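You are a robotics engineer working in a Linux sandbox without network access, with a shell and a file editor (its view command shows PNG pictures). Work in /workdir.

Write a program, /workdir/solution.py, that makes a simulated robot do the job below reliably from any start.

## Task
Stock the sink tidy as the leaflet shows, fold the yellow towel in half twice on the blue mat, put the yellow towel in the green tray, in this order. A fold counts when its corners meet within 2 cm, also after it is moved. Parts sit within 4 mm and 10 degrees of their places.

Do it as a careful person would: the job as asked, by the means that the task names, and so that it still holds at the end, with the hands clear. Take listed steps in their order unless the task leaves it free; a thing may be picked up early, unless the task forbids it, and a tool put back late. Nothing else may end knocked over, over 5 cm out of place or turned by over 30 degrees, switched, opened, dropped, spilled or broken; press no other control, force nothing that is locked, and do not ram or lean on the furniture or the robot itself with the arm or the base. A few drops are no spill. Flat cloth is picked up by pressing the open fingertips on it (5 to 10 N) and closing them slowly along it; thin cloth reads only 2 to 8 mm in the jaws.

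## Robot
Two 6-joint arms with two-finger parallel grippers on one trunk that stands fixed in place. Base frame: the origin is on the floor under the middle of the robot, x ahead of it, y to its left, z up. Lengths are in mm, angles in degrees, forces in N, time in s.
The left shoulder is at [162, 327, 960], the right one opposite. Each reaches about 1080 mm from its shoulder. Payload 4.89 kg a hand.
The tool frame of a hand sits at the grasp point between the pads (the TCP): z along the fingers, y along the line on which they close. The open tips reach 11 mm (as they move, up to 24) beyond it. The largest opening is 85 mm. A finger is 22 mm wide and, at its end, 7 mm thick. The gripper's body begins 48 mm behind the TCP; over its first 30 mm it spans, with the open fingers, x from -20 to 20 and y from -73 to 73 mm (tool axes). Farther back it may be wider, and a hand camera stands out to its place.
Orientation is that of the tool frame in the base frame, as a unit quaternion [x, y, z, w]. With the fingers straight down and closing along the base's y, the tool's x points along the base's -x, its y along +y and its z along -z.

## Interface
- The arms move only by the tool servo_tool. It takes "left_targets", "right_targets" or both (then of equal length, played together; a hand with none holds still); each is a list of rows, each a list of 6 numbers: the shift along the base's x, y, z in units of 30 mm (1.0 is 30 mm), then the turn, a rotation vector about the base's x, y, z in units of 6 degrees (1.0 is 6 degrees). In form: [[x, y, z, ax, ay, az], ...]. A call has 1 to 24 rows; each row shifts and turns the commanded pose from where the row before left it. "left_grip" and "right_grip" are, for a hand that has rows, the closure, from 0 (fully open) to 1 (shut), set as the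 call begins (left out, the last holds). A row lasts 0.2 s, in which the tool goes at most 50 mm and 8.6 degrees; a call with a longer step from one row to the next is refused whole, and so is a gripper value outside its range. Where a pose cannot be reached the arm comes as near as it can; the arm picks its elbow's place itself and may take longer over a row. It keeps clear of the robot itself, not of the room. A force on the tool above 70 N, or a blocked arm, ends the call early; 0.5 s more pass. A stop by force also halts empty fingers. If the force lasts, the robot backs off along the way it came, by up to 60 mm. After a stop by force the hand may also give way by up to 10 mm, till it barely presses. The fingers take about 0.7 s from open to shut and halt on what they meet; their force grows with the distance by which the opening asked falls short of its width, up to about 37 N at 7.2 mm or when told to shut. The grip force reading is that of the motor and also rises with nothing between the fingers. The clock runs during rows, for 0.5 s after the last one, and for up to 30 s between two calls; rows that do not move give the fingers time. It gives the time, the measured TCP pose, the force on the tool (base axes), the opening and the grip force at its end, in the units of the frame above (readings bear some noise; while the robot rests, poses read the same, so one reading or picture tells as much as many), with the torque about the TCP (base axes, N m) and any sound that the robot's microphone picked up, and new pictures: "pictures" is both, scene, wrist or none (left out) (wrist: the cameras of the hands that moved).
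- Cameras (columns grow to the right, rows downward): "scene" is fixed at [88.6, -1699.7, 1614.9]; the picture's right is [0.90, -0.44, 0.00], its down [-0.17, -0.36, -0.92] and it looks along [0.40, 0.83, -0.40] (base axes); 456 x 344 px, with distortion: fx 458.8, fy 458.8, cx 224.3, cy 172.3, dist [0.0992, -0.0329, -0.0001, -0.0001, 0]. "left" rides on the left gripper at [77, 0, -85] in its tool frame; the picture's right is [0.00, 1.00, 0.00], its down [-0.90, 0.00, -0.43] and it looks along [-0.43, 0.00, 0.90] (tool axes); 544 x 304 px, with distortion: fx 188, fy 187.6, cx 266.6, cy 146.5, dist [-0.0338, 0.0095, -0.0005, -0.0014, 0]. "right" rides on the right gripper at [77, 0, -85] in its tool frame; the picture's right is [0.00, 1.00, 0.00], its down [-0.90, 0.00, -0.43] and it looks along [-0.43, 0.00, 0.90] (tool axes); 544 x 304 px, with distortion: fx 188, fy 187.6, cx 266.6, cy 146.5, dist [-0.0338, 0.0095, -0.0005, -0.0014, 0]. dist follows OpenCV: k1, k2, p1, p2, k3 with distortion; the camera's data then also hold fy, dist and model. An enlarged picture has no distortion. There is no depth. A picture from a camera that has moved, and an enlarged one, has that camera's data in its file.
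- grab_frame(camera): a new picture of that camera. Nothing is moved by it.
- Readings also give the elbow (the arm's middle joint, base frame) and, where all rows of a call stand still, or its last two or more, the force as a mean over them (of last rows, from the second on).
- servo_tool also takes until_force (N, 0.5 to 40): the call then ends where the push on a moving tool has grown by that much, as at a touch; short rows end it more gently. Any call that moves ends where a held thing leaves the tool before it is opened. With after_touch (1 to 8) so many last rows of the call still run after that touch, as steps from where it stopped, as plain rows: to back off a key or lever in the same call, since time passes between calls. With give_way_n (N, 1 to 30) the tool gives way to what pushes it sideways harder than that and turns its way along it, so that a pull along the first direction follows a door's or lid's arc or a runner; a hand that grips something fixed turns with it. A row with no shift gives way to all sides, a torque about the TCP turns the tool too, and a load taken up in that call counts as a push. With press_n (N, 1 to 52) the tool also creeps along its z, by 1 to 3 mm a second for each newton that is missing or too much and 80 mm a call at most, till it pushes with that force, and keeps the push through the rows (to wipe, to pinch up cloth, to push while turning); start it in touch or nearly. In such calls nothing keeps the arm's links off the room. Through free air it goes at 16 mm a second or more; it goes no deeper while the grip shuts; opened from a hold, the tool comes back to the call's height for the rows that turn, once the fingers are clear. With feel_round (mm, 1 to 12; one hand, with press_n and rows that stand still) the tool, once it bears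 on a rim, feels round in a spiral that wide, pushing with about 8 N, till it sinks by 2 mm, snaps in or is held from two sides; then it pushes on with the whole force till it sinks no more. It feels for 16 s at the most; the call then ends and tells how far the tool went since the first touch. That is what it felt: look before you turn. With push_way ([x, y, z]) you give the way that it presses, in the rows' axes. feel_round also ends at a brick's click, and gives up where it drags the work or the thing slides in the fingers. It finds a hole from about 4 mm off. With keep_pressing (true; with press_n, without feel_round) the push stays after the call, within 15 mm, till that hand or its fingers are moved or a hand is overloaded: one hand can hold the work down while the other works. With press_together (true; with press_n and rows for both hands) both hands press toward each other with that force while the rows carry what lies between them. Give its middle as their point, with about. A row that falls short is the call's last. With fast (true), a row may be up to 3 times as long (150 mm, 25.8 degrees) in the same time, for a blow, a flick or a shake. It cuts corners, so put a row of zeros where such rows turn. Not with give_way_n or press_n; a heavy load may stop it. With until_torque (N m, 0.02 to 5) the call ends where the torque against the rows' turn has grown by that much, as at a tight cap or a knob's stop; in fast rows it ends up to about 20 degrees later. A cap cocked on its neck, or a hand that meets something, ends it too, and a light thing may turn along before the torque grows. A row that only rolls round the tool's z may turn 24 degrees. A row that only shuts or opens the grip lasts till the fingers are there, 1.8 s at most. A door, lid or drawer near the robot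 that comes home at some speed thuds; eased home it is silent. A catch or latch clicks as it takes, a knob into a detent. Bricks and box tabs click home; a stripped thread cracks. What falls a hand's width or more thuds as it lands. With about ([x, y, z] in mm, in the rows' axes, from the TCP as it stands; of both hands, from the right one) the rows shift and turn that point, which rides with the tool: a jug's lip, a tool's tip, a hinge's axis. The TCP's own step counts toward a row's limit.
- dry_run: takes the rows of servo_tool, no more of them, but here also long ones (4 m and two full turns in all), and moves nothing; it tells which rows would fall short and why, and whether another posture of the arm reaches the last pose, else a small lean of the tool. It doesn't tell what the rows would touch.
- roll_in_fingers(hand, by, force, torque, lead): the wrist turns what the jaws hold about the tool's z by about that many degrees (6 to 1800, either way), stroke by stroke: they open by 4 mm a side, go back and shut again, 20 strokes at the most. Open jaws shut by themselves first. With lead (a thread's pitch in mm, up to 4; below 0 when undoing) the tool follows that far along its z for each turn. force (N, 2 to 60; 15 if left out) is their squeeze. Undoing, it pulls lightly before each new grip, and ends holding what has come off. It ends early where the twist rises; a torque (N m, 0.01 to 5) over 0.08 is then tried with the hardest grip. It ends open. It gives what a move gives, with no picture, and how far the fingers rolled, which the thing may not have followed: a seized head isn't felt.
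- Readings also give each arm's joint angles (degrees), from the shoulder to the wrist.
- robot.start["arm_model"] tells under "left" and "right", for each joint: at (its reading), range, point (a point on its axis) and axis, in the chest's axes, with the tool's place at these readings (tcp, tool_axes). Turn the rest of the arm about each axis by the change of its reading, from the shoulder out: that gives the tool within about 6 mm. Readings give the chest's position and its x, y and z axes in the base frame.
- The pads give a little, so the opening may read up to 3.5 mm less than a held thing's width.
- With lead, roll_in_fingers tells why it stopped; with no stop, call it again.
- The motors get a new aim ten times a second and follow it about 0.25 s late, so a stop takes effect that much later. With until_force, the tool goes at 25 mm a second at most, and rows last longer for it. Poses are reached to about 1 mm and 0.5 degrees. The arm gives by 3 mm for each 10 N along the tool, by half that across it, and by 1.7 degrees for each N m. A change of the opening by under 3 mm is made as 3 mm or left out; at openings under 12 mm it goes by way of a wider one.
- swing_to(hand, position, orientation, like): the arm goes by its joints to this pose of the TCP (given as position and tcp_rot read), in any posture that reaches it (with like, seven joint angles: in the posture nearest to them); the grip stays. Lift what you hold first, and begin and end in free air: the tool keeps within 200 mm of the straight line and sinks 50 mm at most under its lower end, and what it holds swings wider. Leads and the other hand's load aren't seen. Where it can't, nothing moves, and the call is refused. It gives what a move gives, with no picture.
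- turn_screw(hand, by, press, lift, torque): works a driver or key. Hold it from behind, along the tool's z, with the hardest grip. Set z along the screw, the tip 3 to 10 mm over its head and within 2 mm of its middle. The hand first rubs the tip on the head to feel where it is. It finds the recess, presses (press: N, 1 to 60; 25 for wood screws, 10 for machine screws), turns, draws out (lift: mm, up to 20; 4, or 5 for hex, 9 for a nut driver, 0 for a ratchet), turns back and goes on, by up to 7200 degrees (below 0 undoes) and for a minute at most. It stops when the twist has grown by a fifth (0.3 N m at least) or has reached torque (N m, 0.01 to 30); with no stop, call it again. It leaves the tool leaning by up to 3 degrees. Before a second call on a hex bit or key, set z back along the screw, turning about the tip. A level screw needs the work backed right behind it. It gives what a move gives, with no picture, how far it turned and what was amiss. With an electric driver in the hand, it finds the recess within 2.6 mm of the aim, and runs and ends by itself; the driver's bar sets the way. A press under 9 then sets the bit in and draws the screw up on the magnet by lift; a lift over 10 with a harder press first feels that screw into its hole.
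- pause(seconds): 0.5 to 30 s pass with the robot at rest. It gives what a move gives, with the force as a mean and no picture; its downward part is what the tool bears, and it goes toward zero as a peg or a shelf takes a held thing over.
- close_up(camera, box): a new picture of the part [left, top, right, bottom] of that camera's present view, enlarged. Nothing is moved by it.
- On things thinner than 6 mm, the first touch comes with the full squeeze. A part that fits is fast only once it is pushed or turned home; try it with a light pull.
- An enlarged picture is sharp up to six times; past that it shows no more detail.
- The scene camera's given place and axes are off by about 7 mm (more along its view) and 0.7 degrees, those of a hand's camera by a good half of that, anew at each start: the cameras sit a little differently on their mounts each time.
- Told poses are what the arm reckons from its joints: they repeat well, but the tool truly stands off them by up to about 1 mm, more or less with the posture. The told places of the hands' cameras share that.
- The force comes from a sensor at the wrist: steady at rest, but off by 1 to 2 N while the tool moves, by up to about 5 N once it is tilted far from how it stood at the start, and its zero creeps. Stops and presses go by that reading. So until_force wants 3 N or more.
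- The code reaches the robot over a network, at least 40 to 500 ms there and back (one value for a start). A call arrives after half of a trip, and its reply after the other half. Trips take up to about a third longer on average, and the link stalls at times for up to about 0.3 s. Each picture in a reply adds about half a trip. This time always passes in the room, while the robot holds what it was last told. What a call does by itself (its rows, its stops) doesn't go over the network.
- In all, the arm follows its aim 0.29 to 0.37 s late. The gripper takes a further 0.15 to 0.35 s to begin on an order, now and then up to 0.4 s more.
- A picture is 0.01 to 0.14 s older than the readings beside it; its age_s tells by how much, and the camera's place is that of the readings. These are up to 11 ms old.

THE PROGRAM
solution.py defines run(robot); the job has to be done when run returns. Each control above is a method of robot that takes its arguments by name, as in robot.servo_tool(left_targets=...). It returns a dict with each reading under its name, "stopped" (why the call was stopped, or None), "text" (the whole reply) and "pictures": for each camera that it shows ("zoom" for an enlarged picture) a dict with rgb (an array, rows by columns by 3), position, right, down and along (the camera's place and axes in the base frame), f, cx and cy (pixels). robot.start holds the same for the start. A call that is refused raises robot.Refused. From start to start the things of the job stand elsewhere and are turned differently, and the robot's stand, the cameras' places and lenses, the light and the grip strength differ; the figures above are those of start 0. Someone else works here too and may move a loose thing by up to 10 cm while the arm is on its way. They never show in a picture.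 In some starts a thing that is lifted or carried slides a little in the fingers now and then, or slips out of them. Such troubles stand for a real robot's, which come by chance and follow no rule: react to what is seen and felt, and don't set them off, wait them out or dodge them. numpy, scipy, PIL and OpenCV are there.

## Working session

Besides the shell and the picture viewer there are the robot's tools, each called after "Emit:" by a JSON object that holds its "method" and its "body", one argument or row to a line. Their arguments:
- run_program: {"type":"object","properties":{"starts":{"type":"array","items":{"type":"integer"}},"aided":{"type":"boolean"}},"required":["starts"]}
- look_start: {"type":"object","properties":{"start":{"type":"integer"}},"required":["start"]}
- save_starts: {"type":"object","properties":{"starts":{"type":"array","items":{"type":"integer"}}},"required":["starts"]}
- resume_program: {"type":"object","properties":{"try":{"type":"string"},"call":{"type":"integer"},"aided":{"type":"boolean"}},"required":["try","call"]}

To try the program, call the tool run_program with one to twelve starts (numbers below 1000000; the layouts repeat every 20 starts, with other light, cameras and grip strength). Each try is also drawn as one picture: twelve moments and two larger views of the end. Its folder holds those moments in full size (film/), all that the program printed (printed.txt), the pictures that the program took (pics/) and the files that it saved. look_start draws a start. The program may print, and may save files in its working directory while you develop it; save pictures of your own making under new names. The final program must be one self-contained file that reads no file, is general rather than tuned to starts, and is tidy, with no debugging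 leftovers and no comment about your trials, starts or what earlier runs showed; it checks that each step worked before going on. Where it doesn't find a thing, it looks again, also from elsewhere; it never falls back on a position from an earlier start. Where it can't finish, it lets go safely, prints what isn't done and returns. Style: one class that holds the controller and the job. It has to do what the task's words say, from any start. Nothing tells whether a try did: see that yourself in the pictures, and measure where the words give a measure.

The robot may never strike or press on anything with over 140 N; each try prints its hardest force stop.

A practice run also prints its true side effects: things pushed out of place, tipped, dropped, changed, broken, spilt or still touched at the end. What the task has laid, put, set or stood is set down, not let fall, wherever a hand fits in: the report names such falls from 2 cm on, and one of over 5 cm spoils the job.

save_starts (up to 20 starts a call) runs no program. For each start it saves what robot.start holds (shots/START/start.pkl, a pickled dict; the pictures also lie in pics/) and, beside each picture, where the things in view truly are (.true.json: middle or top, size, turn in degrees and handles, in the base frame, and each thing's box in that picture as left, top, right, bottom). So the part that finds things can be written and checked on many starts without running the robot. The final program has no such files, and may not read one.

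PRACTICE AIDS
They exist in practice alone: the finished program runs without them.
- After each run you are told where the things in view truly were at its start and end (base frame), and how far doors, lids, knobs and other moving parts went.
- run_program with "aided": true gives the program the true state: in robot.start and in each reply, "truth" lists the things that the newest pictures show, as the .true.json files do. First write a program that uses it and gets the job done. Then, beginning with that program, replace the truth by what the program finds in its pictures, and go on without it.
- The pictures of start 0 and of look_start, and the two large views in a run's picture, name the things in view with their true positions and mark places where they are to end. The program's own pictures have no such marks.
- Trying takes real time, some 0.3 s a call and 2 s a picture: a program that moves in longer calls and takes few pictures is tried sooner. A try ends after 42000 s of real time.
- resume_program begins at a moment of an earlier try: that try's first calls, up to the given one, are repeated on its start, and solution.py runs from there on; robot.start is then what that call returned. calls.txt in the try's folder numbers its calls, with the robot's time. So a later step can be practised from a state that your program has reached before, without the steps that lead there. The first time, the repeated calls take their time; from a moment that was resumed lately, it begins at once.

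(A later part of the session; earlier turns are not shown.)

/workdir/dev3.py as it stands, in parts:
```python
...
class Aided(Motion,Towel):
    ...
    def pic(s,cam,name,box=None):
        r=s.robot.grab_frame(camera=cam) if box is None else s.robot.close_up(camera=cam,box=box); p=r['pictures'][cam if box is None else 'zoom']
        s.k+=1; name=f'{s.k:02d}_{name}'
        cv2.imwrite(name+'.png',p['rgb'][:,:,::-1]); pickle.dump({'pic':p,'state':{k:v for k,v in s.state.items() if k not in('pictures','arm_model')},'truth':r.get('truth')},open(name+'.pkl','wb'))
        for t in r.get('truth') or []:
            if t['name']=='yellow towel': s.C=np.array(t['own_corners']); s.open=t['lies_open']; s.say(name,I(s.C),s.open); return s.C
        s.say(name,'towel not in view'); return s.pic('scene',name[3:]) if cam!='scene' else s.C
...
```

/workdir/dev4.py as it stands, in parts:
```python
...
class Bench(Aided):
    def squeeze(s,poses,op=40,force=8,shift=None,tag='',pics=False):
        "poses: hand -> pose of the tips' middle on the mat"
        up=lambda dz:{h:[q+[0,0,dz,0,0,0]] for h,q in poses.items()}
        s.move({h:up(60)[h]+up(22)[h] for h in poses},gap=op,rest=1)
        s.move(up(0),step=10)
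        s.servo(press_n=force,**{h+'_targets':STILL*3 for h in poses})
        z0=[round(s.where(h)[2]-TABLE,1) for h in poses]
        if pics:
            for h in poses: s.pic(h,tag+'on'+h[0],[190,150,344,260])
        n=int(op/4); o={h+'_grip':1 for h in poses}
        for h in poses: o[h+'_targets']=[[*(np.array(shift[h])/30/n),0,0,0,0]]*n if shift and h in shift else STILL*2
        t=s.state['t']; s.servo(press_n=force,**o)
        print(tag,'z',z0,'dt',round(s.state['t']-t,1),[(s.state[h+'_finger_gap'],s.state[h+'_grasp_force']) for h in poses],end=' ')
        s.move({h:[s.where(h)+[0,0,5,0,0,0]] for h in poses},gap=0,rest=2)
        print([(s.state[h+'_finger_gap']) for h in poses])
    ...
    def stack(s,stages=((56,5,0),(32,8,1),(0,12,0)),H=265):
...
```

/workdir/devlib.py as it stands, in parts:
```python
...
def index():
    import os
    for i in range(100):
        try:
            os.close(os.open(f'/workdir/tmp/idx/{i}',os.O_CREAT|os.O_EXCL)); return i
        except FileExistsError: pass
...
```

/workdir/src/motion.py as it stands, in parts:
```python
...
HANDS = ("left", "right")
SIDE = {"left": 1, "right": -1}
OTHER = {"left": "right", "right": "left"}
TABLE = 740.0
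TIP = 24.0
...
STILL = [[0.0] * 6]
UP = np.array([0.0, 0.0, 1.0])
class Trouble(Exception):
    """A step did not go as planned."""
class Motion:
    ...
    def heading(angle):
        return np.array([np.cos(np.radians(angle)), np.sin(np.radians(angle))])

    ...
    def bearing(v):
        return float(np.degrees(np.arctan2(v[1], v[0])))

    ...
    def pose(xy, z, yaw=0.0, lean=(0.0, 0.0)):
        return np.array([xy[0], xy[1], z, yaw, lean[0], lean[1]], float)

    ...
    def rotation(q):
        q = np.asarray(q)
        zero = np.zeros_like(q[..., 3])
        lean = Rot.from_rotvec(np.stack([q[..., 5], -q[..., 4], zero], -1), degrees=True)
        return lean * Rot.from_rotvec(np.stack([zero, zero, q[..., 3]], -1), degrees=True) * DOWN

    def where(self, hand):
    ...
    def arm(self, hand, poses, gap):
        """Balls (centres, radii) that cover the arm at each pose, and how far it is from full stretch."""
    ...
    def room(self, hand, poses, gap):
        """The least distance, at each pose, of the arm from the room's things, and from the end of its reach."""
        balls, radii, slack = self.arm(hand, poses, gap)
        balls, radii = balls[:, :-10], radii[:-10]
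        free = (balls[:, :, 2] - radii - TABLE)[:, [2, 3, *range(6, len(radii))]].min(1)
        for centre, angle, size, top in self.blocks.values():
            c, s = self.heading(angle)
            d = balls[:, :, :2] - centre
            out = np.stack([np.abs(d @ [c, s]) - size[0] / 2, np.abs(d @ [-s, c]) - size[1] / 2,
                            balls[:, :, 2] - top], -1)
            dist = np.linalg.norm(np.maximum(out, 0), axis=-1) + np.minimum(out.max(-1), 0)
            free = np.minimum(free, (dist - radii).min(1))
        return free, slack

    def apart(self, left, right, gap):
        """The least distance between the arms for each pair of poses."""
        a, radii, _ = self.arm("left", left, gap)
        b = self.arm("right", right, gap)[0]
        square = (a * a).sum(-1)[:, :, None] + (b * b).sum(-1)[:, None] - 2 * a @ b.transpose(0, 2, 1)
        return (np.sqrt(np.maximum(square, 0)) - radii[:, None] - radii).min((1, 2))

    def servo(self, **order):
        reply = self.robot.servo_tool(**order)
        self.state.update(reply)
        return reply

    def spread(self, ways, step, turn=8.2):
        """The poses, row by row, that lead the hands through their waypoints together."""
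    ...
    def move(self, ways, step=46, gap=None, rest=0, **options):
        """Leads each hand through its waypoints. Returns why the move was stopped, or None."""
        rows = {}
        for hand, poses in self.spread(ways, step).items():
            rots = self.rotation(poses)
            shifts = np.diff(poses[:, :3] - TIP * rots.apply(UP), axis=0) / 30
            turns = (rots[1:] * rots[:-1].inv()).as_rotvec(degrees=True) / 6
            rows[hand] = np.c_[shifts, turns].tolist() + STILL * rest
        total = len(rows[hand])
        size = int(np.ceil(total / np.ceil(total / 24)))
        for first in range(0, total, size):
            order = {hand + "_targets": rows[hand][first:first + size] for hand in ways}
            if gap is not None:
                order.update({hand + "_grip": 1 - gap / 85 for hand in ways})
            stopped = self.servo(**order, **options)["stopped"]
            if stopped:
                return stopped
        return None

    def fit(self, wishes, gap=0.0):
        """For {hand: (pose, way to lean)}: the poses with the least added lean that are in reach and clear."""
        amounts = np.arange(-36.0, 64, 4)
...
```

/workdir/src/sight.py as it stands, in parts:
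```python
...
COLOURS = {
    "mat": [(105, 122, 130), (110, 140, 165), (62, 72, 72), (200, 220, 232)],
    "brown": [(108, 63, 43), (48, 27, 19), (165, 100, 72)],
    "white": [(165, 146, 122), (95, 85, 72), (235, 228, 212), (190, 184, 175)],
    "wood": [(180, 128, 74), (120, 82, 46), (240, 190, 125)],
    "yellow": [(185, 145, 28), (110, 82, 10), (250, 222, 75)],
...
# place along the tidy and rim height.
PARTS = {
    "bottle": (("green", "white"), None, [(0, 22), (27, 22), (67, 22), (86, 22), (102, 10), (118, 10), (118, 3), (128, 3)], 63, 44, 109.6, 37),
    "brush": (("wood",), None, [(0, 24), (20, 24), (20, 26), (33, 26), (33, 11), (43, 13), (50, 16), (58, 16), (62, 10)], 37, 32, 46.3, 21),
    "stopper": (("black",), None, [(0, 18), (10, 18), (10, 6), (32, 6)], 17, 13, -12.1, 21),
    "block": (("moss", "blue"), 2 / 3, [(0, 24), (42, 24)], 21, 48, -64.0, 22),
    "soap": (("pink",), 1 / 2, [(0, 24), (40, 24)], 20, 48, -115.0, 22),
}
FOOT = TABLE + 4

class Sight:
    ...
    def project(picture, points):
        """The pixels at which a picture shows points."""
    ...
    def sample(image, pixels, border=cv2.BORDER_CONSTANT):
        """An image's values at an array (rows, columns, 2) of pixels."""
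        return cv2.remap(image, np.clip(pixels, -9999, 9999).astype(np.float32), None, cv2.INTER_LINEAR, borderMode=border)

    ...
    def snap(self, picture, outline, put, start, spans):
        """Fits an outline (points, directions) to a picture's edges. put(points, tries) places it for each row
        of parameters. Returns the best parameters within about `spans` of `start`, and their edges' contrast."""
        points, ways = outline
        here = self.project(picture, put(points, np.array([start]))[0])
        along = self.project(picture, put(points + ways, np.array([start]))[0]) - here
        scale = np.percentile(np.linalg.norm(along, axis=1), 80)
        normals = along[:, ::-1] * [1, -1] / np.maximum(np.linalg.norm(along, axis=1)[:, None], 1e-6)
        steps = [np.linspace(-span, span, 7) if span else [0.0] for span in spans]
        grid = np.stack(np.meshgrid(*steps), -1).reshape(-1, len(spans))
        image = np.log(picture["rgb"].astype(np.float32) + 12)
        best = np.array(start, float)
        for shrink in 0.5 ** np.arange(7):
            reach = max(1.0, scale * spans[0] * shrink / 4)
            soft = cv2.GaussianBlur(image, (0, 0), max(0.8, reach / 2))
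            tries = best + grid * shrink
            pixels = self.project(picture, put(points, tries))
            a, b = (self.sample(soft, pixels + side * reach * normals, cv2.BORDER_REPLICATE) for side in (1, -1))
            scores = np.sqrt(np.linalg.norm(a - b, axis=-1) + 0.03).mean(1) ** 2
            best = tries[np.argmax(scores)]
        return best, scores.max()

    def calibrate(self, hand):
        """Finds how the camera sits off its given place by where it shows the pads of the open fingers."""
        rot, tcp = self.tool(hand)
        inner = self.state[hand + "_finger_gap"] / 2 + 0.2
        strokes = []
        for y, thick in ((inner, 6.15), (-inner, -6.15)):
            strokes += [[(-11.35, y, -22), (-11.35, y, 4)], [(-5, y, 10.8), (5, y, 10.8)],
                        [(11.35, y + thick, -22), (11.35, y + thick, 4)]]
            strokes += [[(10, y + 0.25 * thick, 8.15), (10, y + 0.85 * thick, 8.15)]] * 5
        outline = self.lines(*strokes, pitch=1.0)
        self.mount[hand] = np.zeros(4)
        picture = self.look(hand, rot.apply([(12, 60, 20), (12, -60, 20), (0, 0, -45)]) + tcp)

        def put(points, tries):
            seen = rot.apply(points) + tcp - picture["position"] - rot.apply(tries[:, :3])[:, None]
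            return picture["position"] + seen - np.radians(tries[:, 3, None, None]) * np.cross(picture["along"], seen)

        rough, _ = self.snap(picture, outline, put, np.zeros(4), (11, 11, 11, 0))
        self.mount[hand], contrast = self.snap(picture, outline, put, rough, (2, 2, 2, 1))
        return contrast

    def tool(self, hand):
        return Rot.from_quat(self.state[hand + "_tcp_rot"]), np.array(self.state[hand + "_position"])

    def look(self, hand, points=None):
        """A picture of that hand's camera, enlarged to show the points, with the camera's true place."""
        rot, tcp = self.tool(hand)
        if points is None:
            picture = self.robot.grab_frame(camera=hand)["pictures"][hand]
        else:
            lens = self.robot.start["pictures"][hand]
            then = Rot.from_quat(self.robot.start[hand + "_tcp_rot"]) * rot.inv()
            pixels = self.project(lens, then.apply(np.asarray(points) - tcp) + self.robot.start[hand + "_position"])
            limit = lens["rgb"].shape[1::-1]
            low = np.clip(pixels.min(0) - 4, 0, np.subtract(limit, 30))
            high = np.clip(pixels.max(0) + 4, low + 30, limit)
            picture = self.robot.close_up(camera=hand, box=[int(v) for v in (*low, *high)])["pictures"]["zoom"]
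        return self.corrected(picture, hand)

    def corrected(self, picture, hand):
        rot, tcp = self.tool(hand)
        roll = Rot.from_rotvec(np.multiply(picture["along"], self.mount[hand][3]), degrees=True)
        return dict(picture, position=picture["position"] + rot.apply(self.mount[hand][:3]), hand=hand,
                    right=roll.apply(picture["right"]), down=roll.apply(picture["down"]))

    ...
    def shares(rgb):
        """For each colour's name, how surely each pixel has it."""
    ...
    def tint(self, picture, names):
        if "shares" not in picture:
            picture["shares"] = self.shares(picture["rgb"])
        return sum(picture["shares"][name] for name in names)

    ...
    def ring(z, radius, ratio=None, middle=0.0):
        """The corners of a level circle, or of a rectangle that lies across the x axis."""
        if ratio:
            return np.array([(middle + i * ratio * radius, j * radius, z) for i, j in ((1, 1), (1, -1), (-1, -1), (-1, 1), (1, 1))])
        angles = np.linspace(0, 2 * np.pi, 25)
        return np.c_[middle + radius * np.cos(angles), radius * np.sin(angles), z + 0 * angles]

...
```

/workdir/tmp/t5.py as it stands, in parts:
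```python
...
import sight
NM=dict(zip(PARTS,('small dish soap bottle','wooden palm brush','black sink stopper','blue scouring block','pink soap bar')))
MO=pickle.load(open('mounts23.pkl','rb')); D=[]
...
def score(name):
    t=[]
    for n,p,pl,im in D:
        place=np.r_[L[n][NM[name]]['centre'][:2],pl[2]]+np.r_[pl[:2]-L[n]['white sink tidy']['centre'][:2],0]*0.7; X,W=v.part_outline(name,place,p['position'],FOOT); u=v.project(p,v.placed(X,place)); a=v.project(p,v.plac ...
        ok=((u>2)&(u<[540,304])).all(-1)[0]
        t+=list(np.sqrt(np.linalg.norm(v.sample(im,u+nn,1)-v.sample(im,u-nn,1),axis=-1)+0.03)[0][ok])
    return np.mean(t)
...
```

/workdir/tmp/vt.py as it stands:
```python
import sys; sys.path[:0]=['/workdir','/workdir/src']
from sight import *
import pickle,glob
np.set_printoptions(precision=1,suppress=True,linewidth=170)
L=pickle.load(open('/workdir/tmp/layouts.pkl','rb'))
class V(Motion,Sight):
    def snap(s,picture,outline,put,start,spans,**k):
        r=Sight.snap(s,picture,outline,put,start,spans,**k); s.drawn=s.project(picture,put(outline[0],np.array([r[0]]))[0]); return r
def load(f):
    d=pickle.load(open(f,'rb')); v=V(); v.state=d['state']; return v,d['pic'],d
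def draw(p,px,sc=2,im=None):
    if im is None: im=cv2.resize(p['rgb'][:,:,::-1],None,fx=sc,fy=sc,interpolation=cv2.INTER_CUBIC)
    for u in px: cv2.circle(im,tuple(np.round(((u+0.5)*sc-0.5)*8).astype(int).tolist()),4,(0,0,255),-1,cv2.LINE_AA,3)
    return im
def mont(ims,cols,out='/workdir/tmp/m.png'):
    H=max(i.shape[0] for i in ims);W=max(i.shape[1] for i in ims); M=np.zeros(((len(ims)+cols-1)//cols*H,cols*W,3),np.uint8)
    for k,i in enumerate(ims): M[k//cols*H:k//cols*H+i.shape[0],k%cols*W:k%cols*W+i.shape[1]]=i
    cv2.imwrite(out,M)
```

```bash
cd /workdir; python - <<'E'
s=open('src/sight.py').read()
a=s.index('PARTS = {'); b=s.index('FOOT =')
s=s[:a]+'''PARTS = {
    "bottle": (("green", "white"), None, [(2, 22), (38, 22), (68, 22), (86, 22), (104, 11), (120, 11), (120, 3), (128, 3)], 62, 44, 109.6, 37),
    "brush": (("wood",), None, [(0, 24.5), (22, 24.5), (23.5, 26), (30, 25), (33, 11), (43, 13), (49, 16.5), (61, 16)], 36, 33, 46.3, 21),
    "stopper": (("black",), None, [(1, 15.5), (10, 18), (10, 7), (32, 7)], 18, 14, -12.1, 21),
    "block": (("moss", "blue"), 2 / 3, [(0, 24), (41, 24)], 19, 48, -64.0, 22),
    "soap": (("pink",), 1 / 2, [(2, 23.5), (38, 23.5)], 19, 48, -115.0, 22),
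}
'''+s[b:]
s=s.replace('''        self.mount[hand] = np.zeros(4)
        picture = self.look(hand, rot.apply([(12, 60, 20), (12, -60, 20), (0, 0, -45)]) + tcp)
''','''        picture = self.look(hand, rot.apply([(15, 58, 20), (15, -58, 20), (0, 0, -45)]) + tcp, raw=True)
''').replace('''        self.mount[hand], contrast = self.snap(picture, outline, put, rough, (2, 2, 2, 1))
        return contrast
''','''        self.mounts[hand].append(self.snap(picture, outline, put, rough, (2, 2, 2, 1))[0])
''').replace('def look(self, hand, points=None):','def look(self, hand, points=None, raw=False):').replace('''        return self.corrected(picture, hand)

    def corrected(self, picture, hand):
        rot, tcp = self.tool(hand)
        roll = Rot.from_rotvec(np.multiply(picture["along"], self.mount[hand][3]), degrees=True)
        return dict(picture, position=picture["position"] + rot.apply(self.mount[hand][:3]), hand=hand,
''','''        mount = np.zeros(4) if raw else np.median(self.mounts[hand], 0)
        roll = Rot.from_rotvec(np.multiply(picture["along"], mount[3]), degrees=True)
        return dict(picture, position=picture["position"] + rot.apply(mount[:3]), hand=hand,
''')
s+='''
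    def clear_view(self, picture, points):
        """Which points a hand's picture shows, apart from where its own fingers may be."""
        rot, _ = self.tool(picture["hand"])
        x, y, z = np.moveaxis((points - picture["position"]) @ rot.as_matrix(), -1, 0)
        pixels = self.project(picture, points)
        return (z > 0) & (x > -0.53 * z) & ((pixels > 1) & (pixels < np.subtract(picture["rgb"].shape[1::-1], 2))).all(-1)

    def survey(self):
        """Looks over the table from high up and maps its colours. Finds the mat and the two trays on it."""
        cell, corner = 4.0, np.array([100.0, -1100.0])
        grid = np.dstack([*np.meshgrid(np.arange(330) * cell + corner[0], np.arange(520) * cell + corner[1]),
                          np.full((520, 330), TABLE + 4)])
        names = ("mat", "green", "brown")
        total, weight = np.zeros((*grid.shape[:2], len(names) + 1)), np.zeros((*grid.shape[:2], 1))
        self.move({hand: [np.r_[self.where(hand)[:2], 1120, self.where(hand)[3:]]] for hand in HANDS}, gap=85)
        for count, (x, y, lean) in enumerate(((530, -50, -10), (660, -50, 18), (640, 200, 10), (640, -300, 10))):
            self.move({hand: [self.pose((x, y + 250 * SIDE[hand]), 1130, 0, (lean, 0))] for hand in HANDS}, rest=1)
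            for hand in HANDS:
                self.calibrate(hand)
                picture = self.look(hand)
                layers = np.dstack([self.tint(picture, [name]) for name in names] + [picture["rgb"].mean(-1, np.float32)])
                share = (self.clear_view(picture, grid) / np.linalg.norm((grid - picture["position"]) / 500, axis=-1) ** 4)[..., None]
                total += share * self.sample(layers, self.project(picture, grid))
                weight += share
            mat, green, brown, light = np.moveaxis(total / np.maximum(weight, 1e-9), -1, 0)
            box = self.patch(mat > 0.5, grid, 1500, join=True)
            if count == 0 or box is None:
                continue
            middle, angle, (long, wide) = box
            along, across = self.heading(angle), self.heading(angle + 90)
            u, v = (grid[..., :2] - middle) @ along, (grid[..., :2] - middle) @ across
            on_mat = (np.abs(u) < long / 2 + 10) & (np.abs(v) < wide / 2 + 10)
            trays = [self.patch((colour > 0.5) & on_mat, grid, 1000) for colour in (green, brown)]
            if all(trays):
                break
        else:
            raise Trouble("the mat with its two trays was not found")
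        beyond = [light[(np.abs(u) < long / 2) & (np.abs(side * v - wide / 2 - 130) < 80) & (weight[..., 0] > 0)] for side in (1, -1)]
        side = middle @ across if abs(middle @ across) > 400 else np.median(beyond[0]) - np.median(beyond[1])
        self.back = across * np.sign(side)
        self.aside = np.array([-self.back[1], self.back[0]])
        self.origin = middle - self.back * wide / 2
        for k, (depth, height) in enumerate(((425, 60), (450, 120), (480, 190), (510, 270))):
            self.blocks[k] = (self.origin + self.back * (depth + 150), self.bearing(self.back), (300, 1200), TABLE + height)
        self.blocks["green tray"] = (*trays[0], TABLE + 28)
        self.blocks["brown tray"] = (*trays[1], TABLE + 12)

    @staticmethod
    def patch(mask, grid, least, join=False):
        """The rectangle (middle, direction, size) round a map's largest patch, or round all that are large."""
        mask = cv2.morphologyEx(mask.astype(np.uint8), cv2.MORPH_OPEN, np.ones((2, 2)), anchor=(0, 0))
        _, labels, stats, _ = cv2.connectedComponentsWithStats(mask)
        areas = np.r_[0, stats[1:, cv2.CC_STAT_AREA]]
        if areas.max() < least:
            return None
        chosen = areas >= (areas.max() / 20 if join else areas.max())
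        middle, size, angle = cv2.minAreaRect(grid[chosen[labels]][:, :2].astype(np.float32))
        return np.array(middle), angle + 90 * (size[1] > size[0]), (max(size), min(size))
'''
s=s.replace('''        mask = cv2.morphologyEx(mask.astype(np.uint8), cv2.MORPH_OPEN, np.ones((2, 2)), anchor=(0, 0))
''','''        mask = cv2.morphologyEx(mask.astype(np.uint8), cv2.MORPH_OPEN, np.ones((3, 3)))
''')
open('src/sight.py','w').write(s)

s=open('src/motion.py').read()
a=s.index('        for centre, angle, size, top in self.blocks.values():'); b=s.index('    def apart(')
s=s[:a]+'''        return np.minimum(free, (self.distance(balls) - radii).min(1)), slack

    def distance(self, points):
        """How far points are from the things on the table."""
        least = np.full(points.shape[:-1], 999.0)
        for centre, angle, size, top in self.blocks.values():
            c, s = self.heading(angle)
            d = points[..., :2] - centre
            out = np.stack([np.abs(d @ [c, s]) - size[0] / 2, np.abs(d @ [-s, c]) - size[1] / 2, points[..., 2] - top], -1)
            least = np.minimum(least, np.linalg.norm(np.maximum(out, 0), axis=-1) + np.minimum(out.max(-1), 0))
        return least

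'''+s[b:]
s=s.replace('''            stopped = self.servo(**order, **options)["stopped"]
            if stopped:
                return stopped
        return None
''','''            stopped = self.servo(**order, **options)["stopped"]
            if stopped:
                return stopped
        if max(np.linalg.norm((self.where(hand) - ways[hand][-1])[:3]) for hand in ways) > 15:
            return "fell short"
        return None
''')
s+='''
    def travel(self, hand, goal, gap, least=0.0):
        """Takes an empty hand up, over the things on the table and down to a pose."""
        now = self.where(hand)
        top = max(now[2], goal[2], least)
        for z in top + np.arange(0, 260, 20):
            over = [np.r_[q[:2], z, q[3:]] for q in np.linspace(now, goal, 5)]
            if self.room(hand, np.linspace(over[0], over[-1], 20), gap)[0].min() > 12:
                break
        over = [q if self.arm(hand, q, gap)[2][0] > 8 else self.fit({hand: (q, None)}, gap)[hand] for q in over]
        if np.abs(np.diff(np.array(over)[:, 4:], 2, axis=0)).max() < 1e-6:
            over = over[::4]
        way = [q for q, before in zip(over + [goal], [now] + over) if np.abs(q - before).max() > 1] or [goal]
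        self.must(self.move({hand: way}, gap=gap, rest=1))

    @staticmethod
    def must(stopped):
        if stopped:
            raise Trouble("a move ended early: " + stopped)

    def park(self, hand):
        """Takes an empty hand out of the way."""
        self.travel(hand, self.pose((430, 470 * SIDE[hand]), 1090), self.state[hand + "_finger_gap"])

    def jaws(self, hands, gap, rows=1):
        order = {hand + "_targets": STILL * rows for hand in hands}
        self.servo(**order, **{hand + "_grip": 1 - gap / 85 for hand in hands})
'''
open('src/motion.py','w').write(s)
E
cat > src/tidy.py <<'E'
from sight import *


class Tidy:
    def socket(self, name):
        return np.r_[self.tidy[:2] + PARTS[name][5] * self.heading(self.tidy[2]), self.tidy[2]]

    def note_part(self, name, place, foot=FOOT):
        ratio, profile = PARTS[name][1:3]
        wide = 2 * max(r for _, r in profile)
        self.parts[name] = place
        self.blocks[name] = (place[:2], place[2], (wide * (ratio or 0.9), wide * (1 if ratio else 0.9)), foot + profile[-1][0])

    def note_tidy(self, place):
        self.tidy = place
        self.blocks["tidy"] = (place[:2], place[2], (282, 64), FOOT + 22)
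        self.blocks["tall socket"] = (self.socket("bottle")[:2], place[2], (50, 50), FOOT + 37)

    def view(self, hand, spot, height, yaw, gap=85.0):
        """Brings a hand's camera over a spot on the table."""
        self.travel(hand, self.fit({hand: (self.pose(spot, TABLE + height, yaw), None)}, gap)[hand], gap)

    def overview(self, hand, stocked):
        """Finds the tidy and the parts that are not yet in it."""
        middle, angle = self.blocks["brown tray"][:2]
        yaw = min((angle + 180 * k for k in range(-2, 3)), key=lambda a: abs(a - self.bearing(self.back)))
        for shift in (40, 110, -30):
            self.view(hand, middle + shift * self.heading(yaw), 235, yaw)
            if len(self.mounts[hand]) % 2 == 0:
                self.calibrate(hand)
            picture = self.look(hand, self.ring(FOOT, 230) + [*middle, 0])
            tidy = self.find_tidy(picture, np.r_[middle, yaw], 150, np.arange(-88, 90, 4))
            if tidy is None:
                continue
            self.note_tidy(tidy)
            places = {name: self.find_part(picture, name, np.r_[middle, tidy[2]], 250) for name in PARTS if name not in stocked}
            for name, place in places.items():
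                if place is not None:
                    self.note_part(name, place)
            if all(place is not None for place in places.values()):
                return
        raise Trouble("the tidy or one of its parts was not found")

    def grip_pose(self, name, place, turn, pitch, foot=FOOT):
        yaw = place[2] + turn
        q = self.pose(place, foot + PARTS[name][3] + 10 + 5 * np.sin(np.radians(pitch)), yaw, pitch * self.heading(yaw))
        q[:3] += 10 * self.rotation(q).apply(UP)
        return q

    def plan_grip(self, name, hands):
        """The hand, its turn against the part and its pitch that best reach both the part and its socket."""
        ratio, width = PARTS[name][1], PARTS[name][4]
        self.blocks.pop(name, None)
        place, socket = self.parts[name], self.socket(name)
        place[2] = socket[2] + ((place[2] - socket[2] + 90) % 180 - 90 if ratio else 0)
        plans = []
        for hand in hands:
            for turn in range(-360, 361, 180 if ratio else 30):
                for pitch in range(0, 37, 6):
                    poses = np.array([self.grip_pose(name, spot, turn, pitch, FOOT + rise)
                                      for spot, rises in ((place, (0, 75)), (socket, (5, 75))) for rise in rises])
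                    free, slack = self.room(hand, poses, width + 14)
                    cost = pitch + 3 * max(0, 15 - slack.min()) + 3 * max(0, 6 - free.min()) + abs(poses[0, 3] - self.where(hand)[3]) / 12
                    plans.append((cost + 12 * (turn % 180 > 0), hand, turn, pitch))
        self.note_part(name, place)
        return min(plans)

    def see_tidy(self, picture):
        """Looks for the tidy where it was; if it is not there, round about. Returns how far it has moved."""
        before = self.tidy
        place = self.find_tidy(picture, before, 8, [0])
        if place is None or np.linalg.norm((place - before)[:2]) > 6:
            place = self.find_tidy(self.look(picture["hand"]), before, 120, np.arange(-32, 33, 4))
        if place is None:
            raise Trouble("the tidy is no longer where it was")
        self.note_tidy(place)
        return np.linalg.norm((place - before)[:2])

    def close_look(self, hand, *places):
        return self.look(hand, np.vstack([self.ring(z, 55) + [*place[:2], 0] for place in places for z in (FOOT, FOOT + 60)]))

    def take(self, name, hand):
        """Grips a part. Returns the turn and the pitch of the hand."""
        _, _, profile, height, width, _, _ = PARTS[name]
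        opening = width + 18
        for _ in range(4):
            _, _, turn, pitch = self.plan_grip(name, [hand])
            aim = self.parts[name]
            self.travel(hand, self.grip_pose(name, aim, turn, pitch, FOOT + profile[-1][0] - height + 14), opening)
            picture = self.close_look(hand, aim, self.socket(name))
            place = self.find_part(picture, name, aim, 12)
            if place is None:
                raise Trouble(f"the {name} is no longer where it was")
            self.note_part(name, place)
            if self.see_tidy(picture) < 10 and np.linalg.norm((place - aim)[:2]) < 6:
                break
        else:
            raise Trouble(f"the {name} could not be sighted")
        del self.blocks[name]
        goal = self.grip_pose(name, place, turn, pitch)
        self.move({hand: [np.r_[goal[:2], self.where(hand)[2] - 8, goal[3:]]]})
        self.must(self.move({hand: [goal]}, step=5, until_force=8))
        self.jaws([hand], width - 5)
        if abs(self.state[hand + "_finger_gap"] - width + 1) > 3.4 or self.state[hand + "_grasp_force"] < 8:
            raise Trouble(f"the {name} was not gripped")
        return turn, pitch

    def put(self, name, hand, turn, pitch):
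        """Carries the gripped part low over to its socket and sets it in."""
        ratio, profile, _, width, _, rim = PARTS[name][1:]
        place, floor = self.parts[name], FOOT + 5
        held = self.state[hand + "_finger_gap"]
        for _ in range(3):
            socket = self.socket(name)
            path = np.linspace(place[:2], socket[:2], 20)
            under = self.ring(0, max(r for _, r in profile) + 3) + np.c_[path, np.zeros(20)][:, None]
            high = FOOT + rim + 12
            while self.distance(under + high * UP).min() < 10:
                high += 6
            self.must(self.move({hand: [self.grip_pose(name, spot, turn, pitch, high) for spot in (place, socket)]}, step=25, rest=1))
            if self.state[hand + "_finger_gap"] < held - 2:
                raise Trouble(f"the {name} slipped out of the fingers")
            place = socket
            if self.see_tidy(self.close_look(hand, socket, self.tidy)) < 4:
                break
            socket = None
        socket = self.socket(name) if socket is None else socket
        goal = self.grip_pose(name, socket, turn, pitch, floor)
        self.move({hand: [goal + [0, 0, rim, 0, 0, 0]]}, step=8, until_force=5) or \
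            self.move({hand: [goal - [0, 0, 2, 0, 0, 0]]}, step=3, until_force=5)
        if self.where(hand)[2] - goal[2] > rim - 11:
            self.servo(**{hand + "_targets": STILL * 3}, press_n=9, feel_round=5, push_way=[0, 0, -1])
        self.jaws([hand], width + 10)
        self.move({hand: [self.where(hand) + [0, 0, profile[-1][0] - PARTS[name][3] + 16, 0, 0, 0]]}, step=25, rest=1)

    def seated(self, name, hand):
        picture = self.close_look(hand, self.socket(name))
        place = self.find_part(picture, name, self.socket(name), 12, FOOT + 5)
        return place is not None and np.linalg.norm((place - self.socket(name))[:2]) < 4

    def stock_tidy(self):
        middle = self.blocks["brown tray"][0]
        hand = "left" if self.back[0] > 0.5 or self.back[1] < 0 else "right"
        self.park(OTHER[hand])
        self.overview(hand, [])
        stocked = []
        for name in PARTS:
            for attempt in range(4):
                try:
                    if attempt:
                        self.overview(hand, stocked)
                    self.put(name, hand, *self.take(name, hand))
                    if self.seated(name, hand):
                        break
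                except Trouble as trouble:
                    print(trouble)
                    self.jaws([hand], PARTS[name][4] + 18)
            else:
                raise Trouble(f"the {name} is not in the tidy")
            self.note_part(name, self.socket(name), FOOT + 5)
            stocked.append(name)
        self.park(hand)
E
cat > dev5.py <<'E'
"""logging harness: uses truth only for printing"""
import sys; sys.path[:0]=['/workdir','/workdir/src']
from tidy import *
import pickle,traceback
I=lambda a: np.round(a).astype(int).tolist()
R1=lambda a: np.round(a,1).tolist()
NM=dict(zip(PARTS,('small dish soap bottle','wooden palm brush','black sink stopper','blue scouring block','pink soap bar')))
class Spy:
    def __init__(s,robot,job): s.r=robot; s.job=job; s.start=robot.start; s.Refused=robot.Refused
    def __getattr__(s,k):
        def f(**a):
            r=getattr(s.r,k)(**a); s.job.calls+=1
            for t in r.get('truth') or []: s.job.T[t['name']]=t
            if r.get('truth') is not None and r.get('pictures'): s.job.truth=r['truth']
            if k=='servo_tool' and (r['stopped'] or 'feel_round' in a or 'sound' in r['text'] or 'reach' in r['text']):
                s.job.say('   !',r['t'],r['stopped'],[l for l in r['text'].split('\n') if not l.startswith(('left_','right_','t:','chest'))][:4])
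            return r
        return f
class Log:
    def setup(s,robot):
        s.calls=0; s.T={}; s.k=0; s.truth=None; s.log=open('log.txt','w'); s.robot=Spy(robot,s); s.state=dict(robot.start); s.blocks={}; s.parts={}; s.mounts={h:[] for h in HANDS}
    def say(s,*a): print(*a,file=s.log,flush=True)
    def look(s,hand,points=None,raw=False):
        p=super().look(hand,points,raw); s.k+=1; who=sys._getframe(1).f_code.co_name
        if who=='close_look': who=sys._getframe(2).f_code.co_name
        name=f'{s.k:03d}_{who}{hand[0]}'; p['name']=name
        pickle.dump({'pic':p,'state':{k:v for k,v in s.state.items() if k not in('pictures','arm_model')},'truth':s.truth,'me':{k:v for k,v in vars(s).items() if k in('back','aside','origin','blocks','tidy','parts','spot')}},open(name+'.pkl','wb'))
        s.say(' pic',name,'call',s.calls); return p
    def move(s,ways,step=46,gap=None,**k):
        P=s.spread(ways,step); n=len(next(iter(P.values()))); g=gap if gap is not None else 30
        w=[(h[0],I([x.min() for x in s.room(h,P[h],g)])) for h in P]; ap=s.apart(*[P[h] if h in P else np.repeat(s.where(h)[None],n,0) for h in HANDS],g).min()
        r=super().move(ways,step,gap,**k); e=[round(np.linalg.norm((s.where(h)-ways[h][-1])[:3]),1) for h in ways]
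        s.say('  mv',sys._getframe(1).f_code.co_name,s.state['t'],{h[0]:I(ways[h][-1]) for h in ways},w,'ap',round(ap),'err',e,'gap',[s.state[h+'_finger_gap'] for h in HANDS],(r or '')[:40])
        return r
    def err(s,name,place,add=0):
        t=s.T.get(name)
        if t is None or place is None: return place if place is None else I(place)
        d=place[:2]-t['centre'][:2]; a=s.heading(s.T['white sink tidy']['yaw']+90) if 'white sink tidy' in s.T else np.array([1,0])
        return R1([d@a,d@[-a[1],a[0]],(place[2]-t['yaw']-90+90)%180-90])
    def find_part(s,picture,name,near,reach,foot=FOOT):
        r=super().find_part(picture,name,near,reach,foot); s.say('   part',name,s.err(NM[name],r),'score',round(float(s.sc),2)); return r
    def find_tidy(s,*a):
        r=super().find_tidy(*a); s.say('   tidy',s.err('white sink tidy',r),'score',round(float(s.sc),2)); return r
    def search(s,*a):
        r=super().search(*a); s.sc=r[1]; return r
    def survey(s):
        super().survey(); s.say('survey back',np.round(s.back,3),'origin',I(s.origin),{k:(I(v[0]),round(v[1]),I(v[2])) for k,v in s.blocks.items() if isinstance(k,str)},{h:R1(s.mounts[h]) for h in HANDS})
    def take(s,name,hand):
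        r=super().take(name,hand); s.say('TOOK',name,r,s.state[hand+'_finger_gap'],s.state[hand+'_grasp_force']); return r
    def seated(s,name,hand):
        r=super().seated(name,hand); t=s.T.get(NM[name]); w=s.T.get('white sink tidy')
        if t and w:
            a=s.heading(w['yaw']+90); d=np.array(t['centre'][:2])-w['centre'][:2]; s.say('SEATED',name,r,R1([d@a-PARTS[name][5],d@[-a[1],a[0]]]),t['foot_top_z'],t['tilt'],'t',s.state['t'])
        return r
E
cat > solution.py <<'E'
import sys; sys.path.insert(0,'/workdir')
from dev5 import *
class Job(Log,Motion,Sight,Tidy): pass
def run(robot):
    j=Job(); j.setup(robot)
    try: j.survey(); j.stock_tidy()
    except Exception: j.say(traceback.format_exc()); print(traceback.format_exc()[-300:])
E
cat > tmp/t6.py <<'E'
from vt import *
import time
NM=dict(zip(PARTS,('small dish soap bottle','wooden palm brush','black sink stopper','blue scouring block','pink soap bar')))
MO=pickle.load(open('mounts23.pkl','rb'))
class W(V):
    def search(s,*a): r=V.search(s,*a); s.sc=round(float(r[1]),2); return r
for n in MO:
    h='right' if n in(3,6) else 'left'; v,p,d=load(f'/workdir/runs/023_start{n}/topz.pkl'); v.__class__=W; m,pl=MO[n]; rot=v.tool(h)[0]
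    p=dict(p,position=p['position']+rot.apply(m[:3])); mid=pl[:2]+50*v.heading(pl[2]+90); t=time.time()
    r=v.find_tidy(p,np.r_[mid,pl[2]+7],150,np.arange(-88,90,4)); o=[None if r is None else (r-pl).round(1).tolist(),v.sc]
    for name in PARTS:
        r=v.find_part(p,name,np.r_[mid,pl[2]],250); o+=[None if r is None else (r-np.r_[L[n][NM[name]]['centre'][:2],pl[2]]).round(1).tolist(),v.sc]
    print(n,*o,round(time.time()-t,1))
E
cd tmp; python t6.py
```

```text
0 [1.4, -3.1, -0.5] 0.92 [-15.1, -8.9, 0.0] 0.28 [0.8, -3.9, 0.0] 0.94 [0.3, -3.9, 0.0] 0.84 [1.4, -3.1, -0.8] 0.71 [0.1, -2.4, -1.0] 0.85 2.4
1 [2.8, -0.6, -0.1] 0.95 [-12.4, -4.2, 0.0] 0.29 [3.2, -0.8, 0.0] 0.92 [3.1, -0.3, 0.0] 0.72 [3.7, -1.0, 0.2] 0.8 [3.1, -1.5, 0.2] 0.72 2.3
2 [-2.5, -1.5, 0.1] 0.94 [-16.5, -3.5, 0.0] 0.31 [-1.3, -2.0, 0.0] 0.9 [-2.0, -1.9, 0.0] 0.69 [-0.8, -1.5, 0.6] 0.77 [-2.0, -1.2, 0.2] 0.59 2.3
3 [-1.1, -1.7, -0.1] 0.95 [3.5, -22.5, 0.0] 0.39 [-0.9, -0.9, 0.0] 0.98 [-0.9, -1.1, 0.0] 0.74 [-1.3, -1.4, -0.5] 0.78 [-1.4, -1.4, -1.8] 0.78 2.1
5 [-1.0, 0.4, 0.3] 0.93 [-17.3, -2.2, 0.0] 0.37 [-1.7, 0.4, 0.0] 0.77 [173.5, -182.1, 0.0] 0.78 [-1.4, 1.2, -0.6] 0.86 [-1.7, -0.7, 0.7] 0.75 2.2
6 [0.8, 3.3, 0.1] 0.89 [7.6, -16.9, 0.0] 0.36 [1.1, 4.4, 0.0] 0.98 [0.6, 3.6, 0.0] 0.87 [0.1, 3.3, -0.4] 0.81 [1.1, 3.2, -0.1] 0.81 2.2
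10 [2.9, 0.2, 0.1] 0.94 [-11.2, -3.7, 0.0] 0.3 [3.9, 0.2, 0.0] 0.94 [173.6, -184.2, 0.0] 0.71 [4.8, 0.6, 1.6] 0.77 [4.1, -1.1, -0.1] 0.55 2.5
14 [-0.3, -1.9, -0.2] 0.95 [-12.9, -9.9, 0.0] 0.33 [1.4, -3.3, 0.0] 0.94 [210.1, -148.0, 0.0] 0.66 [0.9, -2.1, -1.8] 0.77 [0.8, -2.7, -0.7] 0.63 2.5
```

```bash
cd /workdir; python - <<'E'
s=open('src/sight.py').read()
s=s.replace('''        return dict(picture, position=picture["position"] + rot.apply(mount[:3]), hand=hand,
                    right=roll.apply(picture["right"]), down=roll.apply(picture["down"]))
''','''        picture = dict(picture, position=picture["position"] + rot.apply(mount[:3]), hand=hand,
                       right=roll.apply(picture["right"]), down=roll.apply(picture["down"]),
                       clear=np.ones(picture["rgb"].shape[:2], np.float32))
        half = self.state[hand + "_finger_gap"] / 2
        tip = TIP + 1 - 13 * (half / 42.5) ** 2
        finger = [(12, half - 1, half + 8, tip), (14, half - 1, half + 19, tip - 12), (22, half - 1, half + 45, -45)]
        for side, levels in () if raw else ((1, finger), (-1, finger), (1, [(25, -85, 85, -38), (25, -85, 85, -65)])):
            corners = [(i * x, side * y, z) for x, *ys, z in levels for y in ys for i in (1, -1)]
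            hull = cv2.convexHull(self.project(picture, rot.apply(corners) + tcp).astype(np.int32))
            cv2.fillConvexPoly(picture["clear"], hull, 0.0)
        return picture
''')
s=s.replace('''        return sum(picture["shares"][name] for name in names)''','''        return picture["clear"] * sum(picture["shares"][name] for name in names)''')
a=s.index('    def clear_view'); b=s.index('    def survey')
s=s[:a]+s[b:]
s=s.replace('''                share = (self.clear_view(picture, grid) / np.linalg.norm((grid - picture["position"]) / 500, axis=-1) ** 4)[..., None]
                total += share * self.sample(layers, self.project(picture, grid))
''','''                pixels = self.project(picture, grid)
                share = (self.sample(picture["clear"], pixels) / np.linalg.norm((grid - picture["position"]) / 500, axis=-1) ** 4)[..., None]
                total += share * self.sample(layers, pixels)
''')
s=s.replace('''            scores = np.sqrt(np.linalg.norm(a - b, axis=-1) + 0.03).mean(1) ** 2
''','''            scores = (np.sqrt(np.linalg.norm(a - b, axis=-1) + 0.03) * shown).mean(1) ** 2
''').replace('''        best = np.array(start, float)
        for shrink''','''        shown = self.sample(picture["clear"], here[None])
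        best = np.array(start, float)
        for shrink''')
open('src/sight.py','w').write(s)
E
cat > tmp/fake2.py <<'E'
"offline check of survey() on the saved survey pictures"
from vt import *
class S(V):
    def move(s,*a,**k): s.i+=1
    def calibrate(s,h): pass
    def look(s,h,points=None,raw=False):
        d=pickle.load(open(f'/workdir/runs/023_start{s.n}/sv{min(1,s.i-2)}{h[0]}.pkl','rb')); s.state=d['state']
        class R:
            def grab_frame(_,camera): return {'pictures':{h:d['pic']}}
        s.robot=R(); return V.look(s,h)
    def where(s,h): return np.zeros(6)
for n in (0,1,2,3,5,6,10,14):
    s=S(); s.n=n; s.i=0; s.blocks={}; s.mounts={h:[np.zeros(4)] for h in HANDS}; s.survey()
    print(n,s.back.round(3).tolist(),s.origin,{k:(v[0],round(v[1]),np.round(v[2])) for k,v in s.blocks.items() if isinstance(k,str)},L[n]['linen tray']['top'],L[n]['linen tray']['yaw'])
E
cd tmp; python fake2.py
```

```text
0 [1.0, -0.0] [ 624. -170.] {'green tray': (array([ 856. , -474.1]), 21, array([281., 216.])), 'brown tray': (array([864.6, 159.7]), 5, array([320., 181.]))} [834.0, -457.0, 744.0] -68.0Traceback (most recent call last):
  File "/workdir/tmp/fake2.py", line 13, in <module>
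    s=S(); s.n=n; s.i=0; s.blocks={}; s.mounts={h:[np.zeros(4)] for h in HANDS}; s.survey()
                                                                                 ~~~~~~~~^^
  File "/workdir/src/sight.py", line 260, in survey
    raise Trouble("the mat with its two trays was not found")
motion.Trouble: the mat with its two trays was not found
```

```bash
cd /workdir/tmp; cat > cls.py <<'E'
from vt import *
PAL={'mat':(255,150,80),'brown':(20,50,130),'white':(255,255,255),'wood':(60,160,230),'yellow':(0,255,255),'green':(0,220,0),'moss':(60,110,60),'blue':(200,0,0),'pink':(200,150,255),'black':(0,0,0)}
def cls(rgb):
    sh=Sight.shares(rgb); return sum(sh[k][...,None]*np.array(PAL[k]) for k in sh).astype(np.uint8)
if __name__=='__main__':
    ims=[]
    for f in sys.argv[2:]:
        p=pickle.load(open(f,'rb'))['pic']; ims+=[p['rgb'][:,:,::-1],cls(p['rgb'])]
    mont([cv2.resize(i,None,fx=float(sys.argv[1]),fy=float(sys.argv[1]),interpolation=cv2.INTER_AREA) for i in ims],4)
E
python cls.py 0.8 ../runs/023_start{1,2,6,10}/{sv0l,sv1r}.pkl
```

```text
(no output)
```

View /workdir/tmp/m.png

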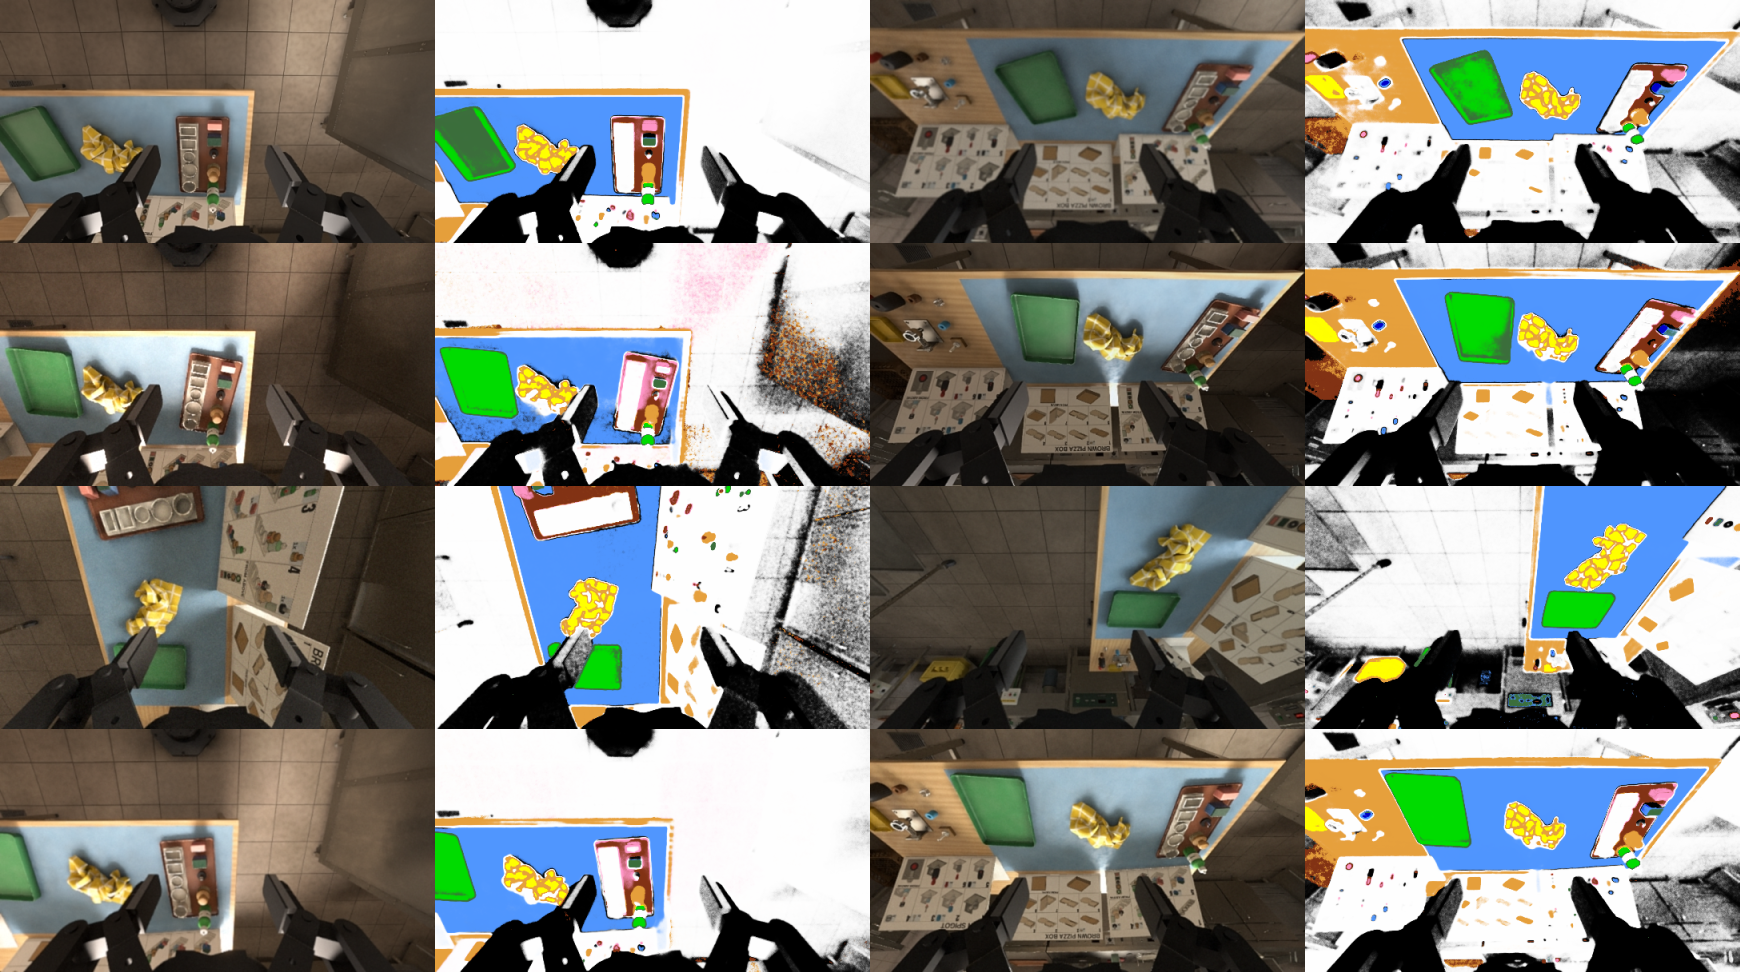

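```bash
cd /workdir; python - <<'E'
s=open('src/sight.py').read()
s=s.replace('''            picture["shares"] = self.shares(picture["rgb"])''','''            picture["shares"] = self.shares(picture["rgb"] * self.gains[picture["hand"]])''')
s=s.replace('''        names = ("mat", "green", "brown")
''','''        names = (["mat"], ["green", "moss"], ["brown", "pink"])
''').replace('''np.full((520, 330), TABLE + 4)''','''np.full((520, 330), TABLE)''')
s=s.replace('''                layers = np.dstack([self.tint(picture, [name]) for name in names]''','''                self.balance(picture)
                layers = np.dstack([self.tint(picture, colours) for colours in names]''')
s=s.replace('''            trays = [self.patch((colour > 0.5) & on_mat, grid, 1000) for colour in (green, brown)]
''','''            trays = [self.patch(cv2.dilate(colour * on_mat, np.ones((2, 2))) > 0.5, grid, 500) for colour in (green, brown)]
''')
s=s.replace('''    @staticmethod
    def ring(''','''    def balance(self, picture):
        """Takes a camera's colour cast from how it shows the mat."""
        mat = picture["rgb"][self.tint(picture, ["mat"]) > 0.8]
        if len(mat) > 5000:
            gains = COLOURS["mat"][0] / np.median(mat, 0)
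            self.gains[picture["hand"]] = (gains / gains.mean()).astype(np.float32)
            del picture["shares"]

    @staticmethod
    def ring(''')
open('src/sight.py','w').write(s)
E
sed -i "s/s.mounts={h:\[\] for h in HANDS}/s.mounts={h:[] for h in HANDS}; s.gains={h:np.ones(3,np.float32) for h in HANDS}/; s/'tidy','parts','spot')/'tidy','parts','spot','gains')/" dev5.py
sed -i "s/s.blocks={};/s.blocks={}; s.gains={h:np.ones(3,np.float32) for h in HANDS};/" tmp/fake2.py
sed -i "s/v.state=d\['state'\]; return/v.state=d['state']; vars(v).update(d.get('me',{})); return/" tmp/vt.py
cd tmp; python fake2.py
```

```text
0 [1.0, -0.0] [ 628. -170.] {'green tray': (array([ 861. , -472.9]), 21, array([307., 240.])), 'brown tray': (array([868.2, 160.9]), 5, array([330., 188.]))} [834.0, -457.0, 744.0] -68.0
1 [1.0, -0.004] [ 625.8 -161. ] {'green tray': (array([ 821.6, -461. ]), 15, array([297., 231.])), 'brown tray': (array([868., 162.]), 180, array([336., 188.]))} [806.0, -458.0, 744.0] -75.0
2 [1.0, -0.0] [ 616. -162.] {'green tray': (array([ 805.5, -429.1]), 174, array([303., 227.])), 'brown tray': (array([852. , 182.5]), 169, array([331., 194.]))} [798.0, -419.0, 744.0] -96.0
3 [0.0, 1.0] [ 766. -228.] {'green tray': (array([1039.6,   19.8]), 116, array([288., 239.])), 'brown tray': (array([414., -72.]), 90, array([328., 148.]))} [1021.0, 18.0, 744.0] 26.0
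5 [1.0, -0.0] [ 620. -268.] {'green tray': (array([ 833.8, -551.1]), 155, array([312., 229.])), 'brown tray': (array([835.2,  73. ]), 3, array([330., 188.]))} [819.0, -536.0, 744.0] -114.0
6 [0.0, 1.0] [ 768. -232.] {'green tray': (array([990., -46.]), 90, array([284., 252.])), 'brown tray': (array([415.6,   2.4]), 91, array([340., 149.]))} [966.0, -46.0, 744.0] -3.0
10 [1.0, -0.012] [ 622.3 -209.1] {'green tray': (array([ 790.2, -593.6]), 178, array([307., 230.])), 'brown tray': (array([841. , 119.4]), 4, array([333., 189.]))} [768.0, -581.0, 744.0] -95.0
14 [1.0, -0.0] [ 624. -102.] {'green tray': (array([ 882.1, -415.5]), 5, array([310., 233.])), 'brown tray': (array([865.9, 279.3]), 13, array([328., 190.]))} [859.0, -405.0, 744.0] -85.0
```

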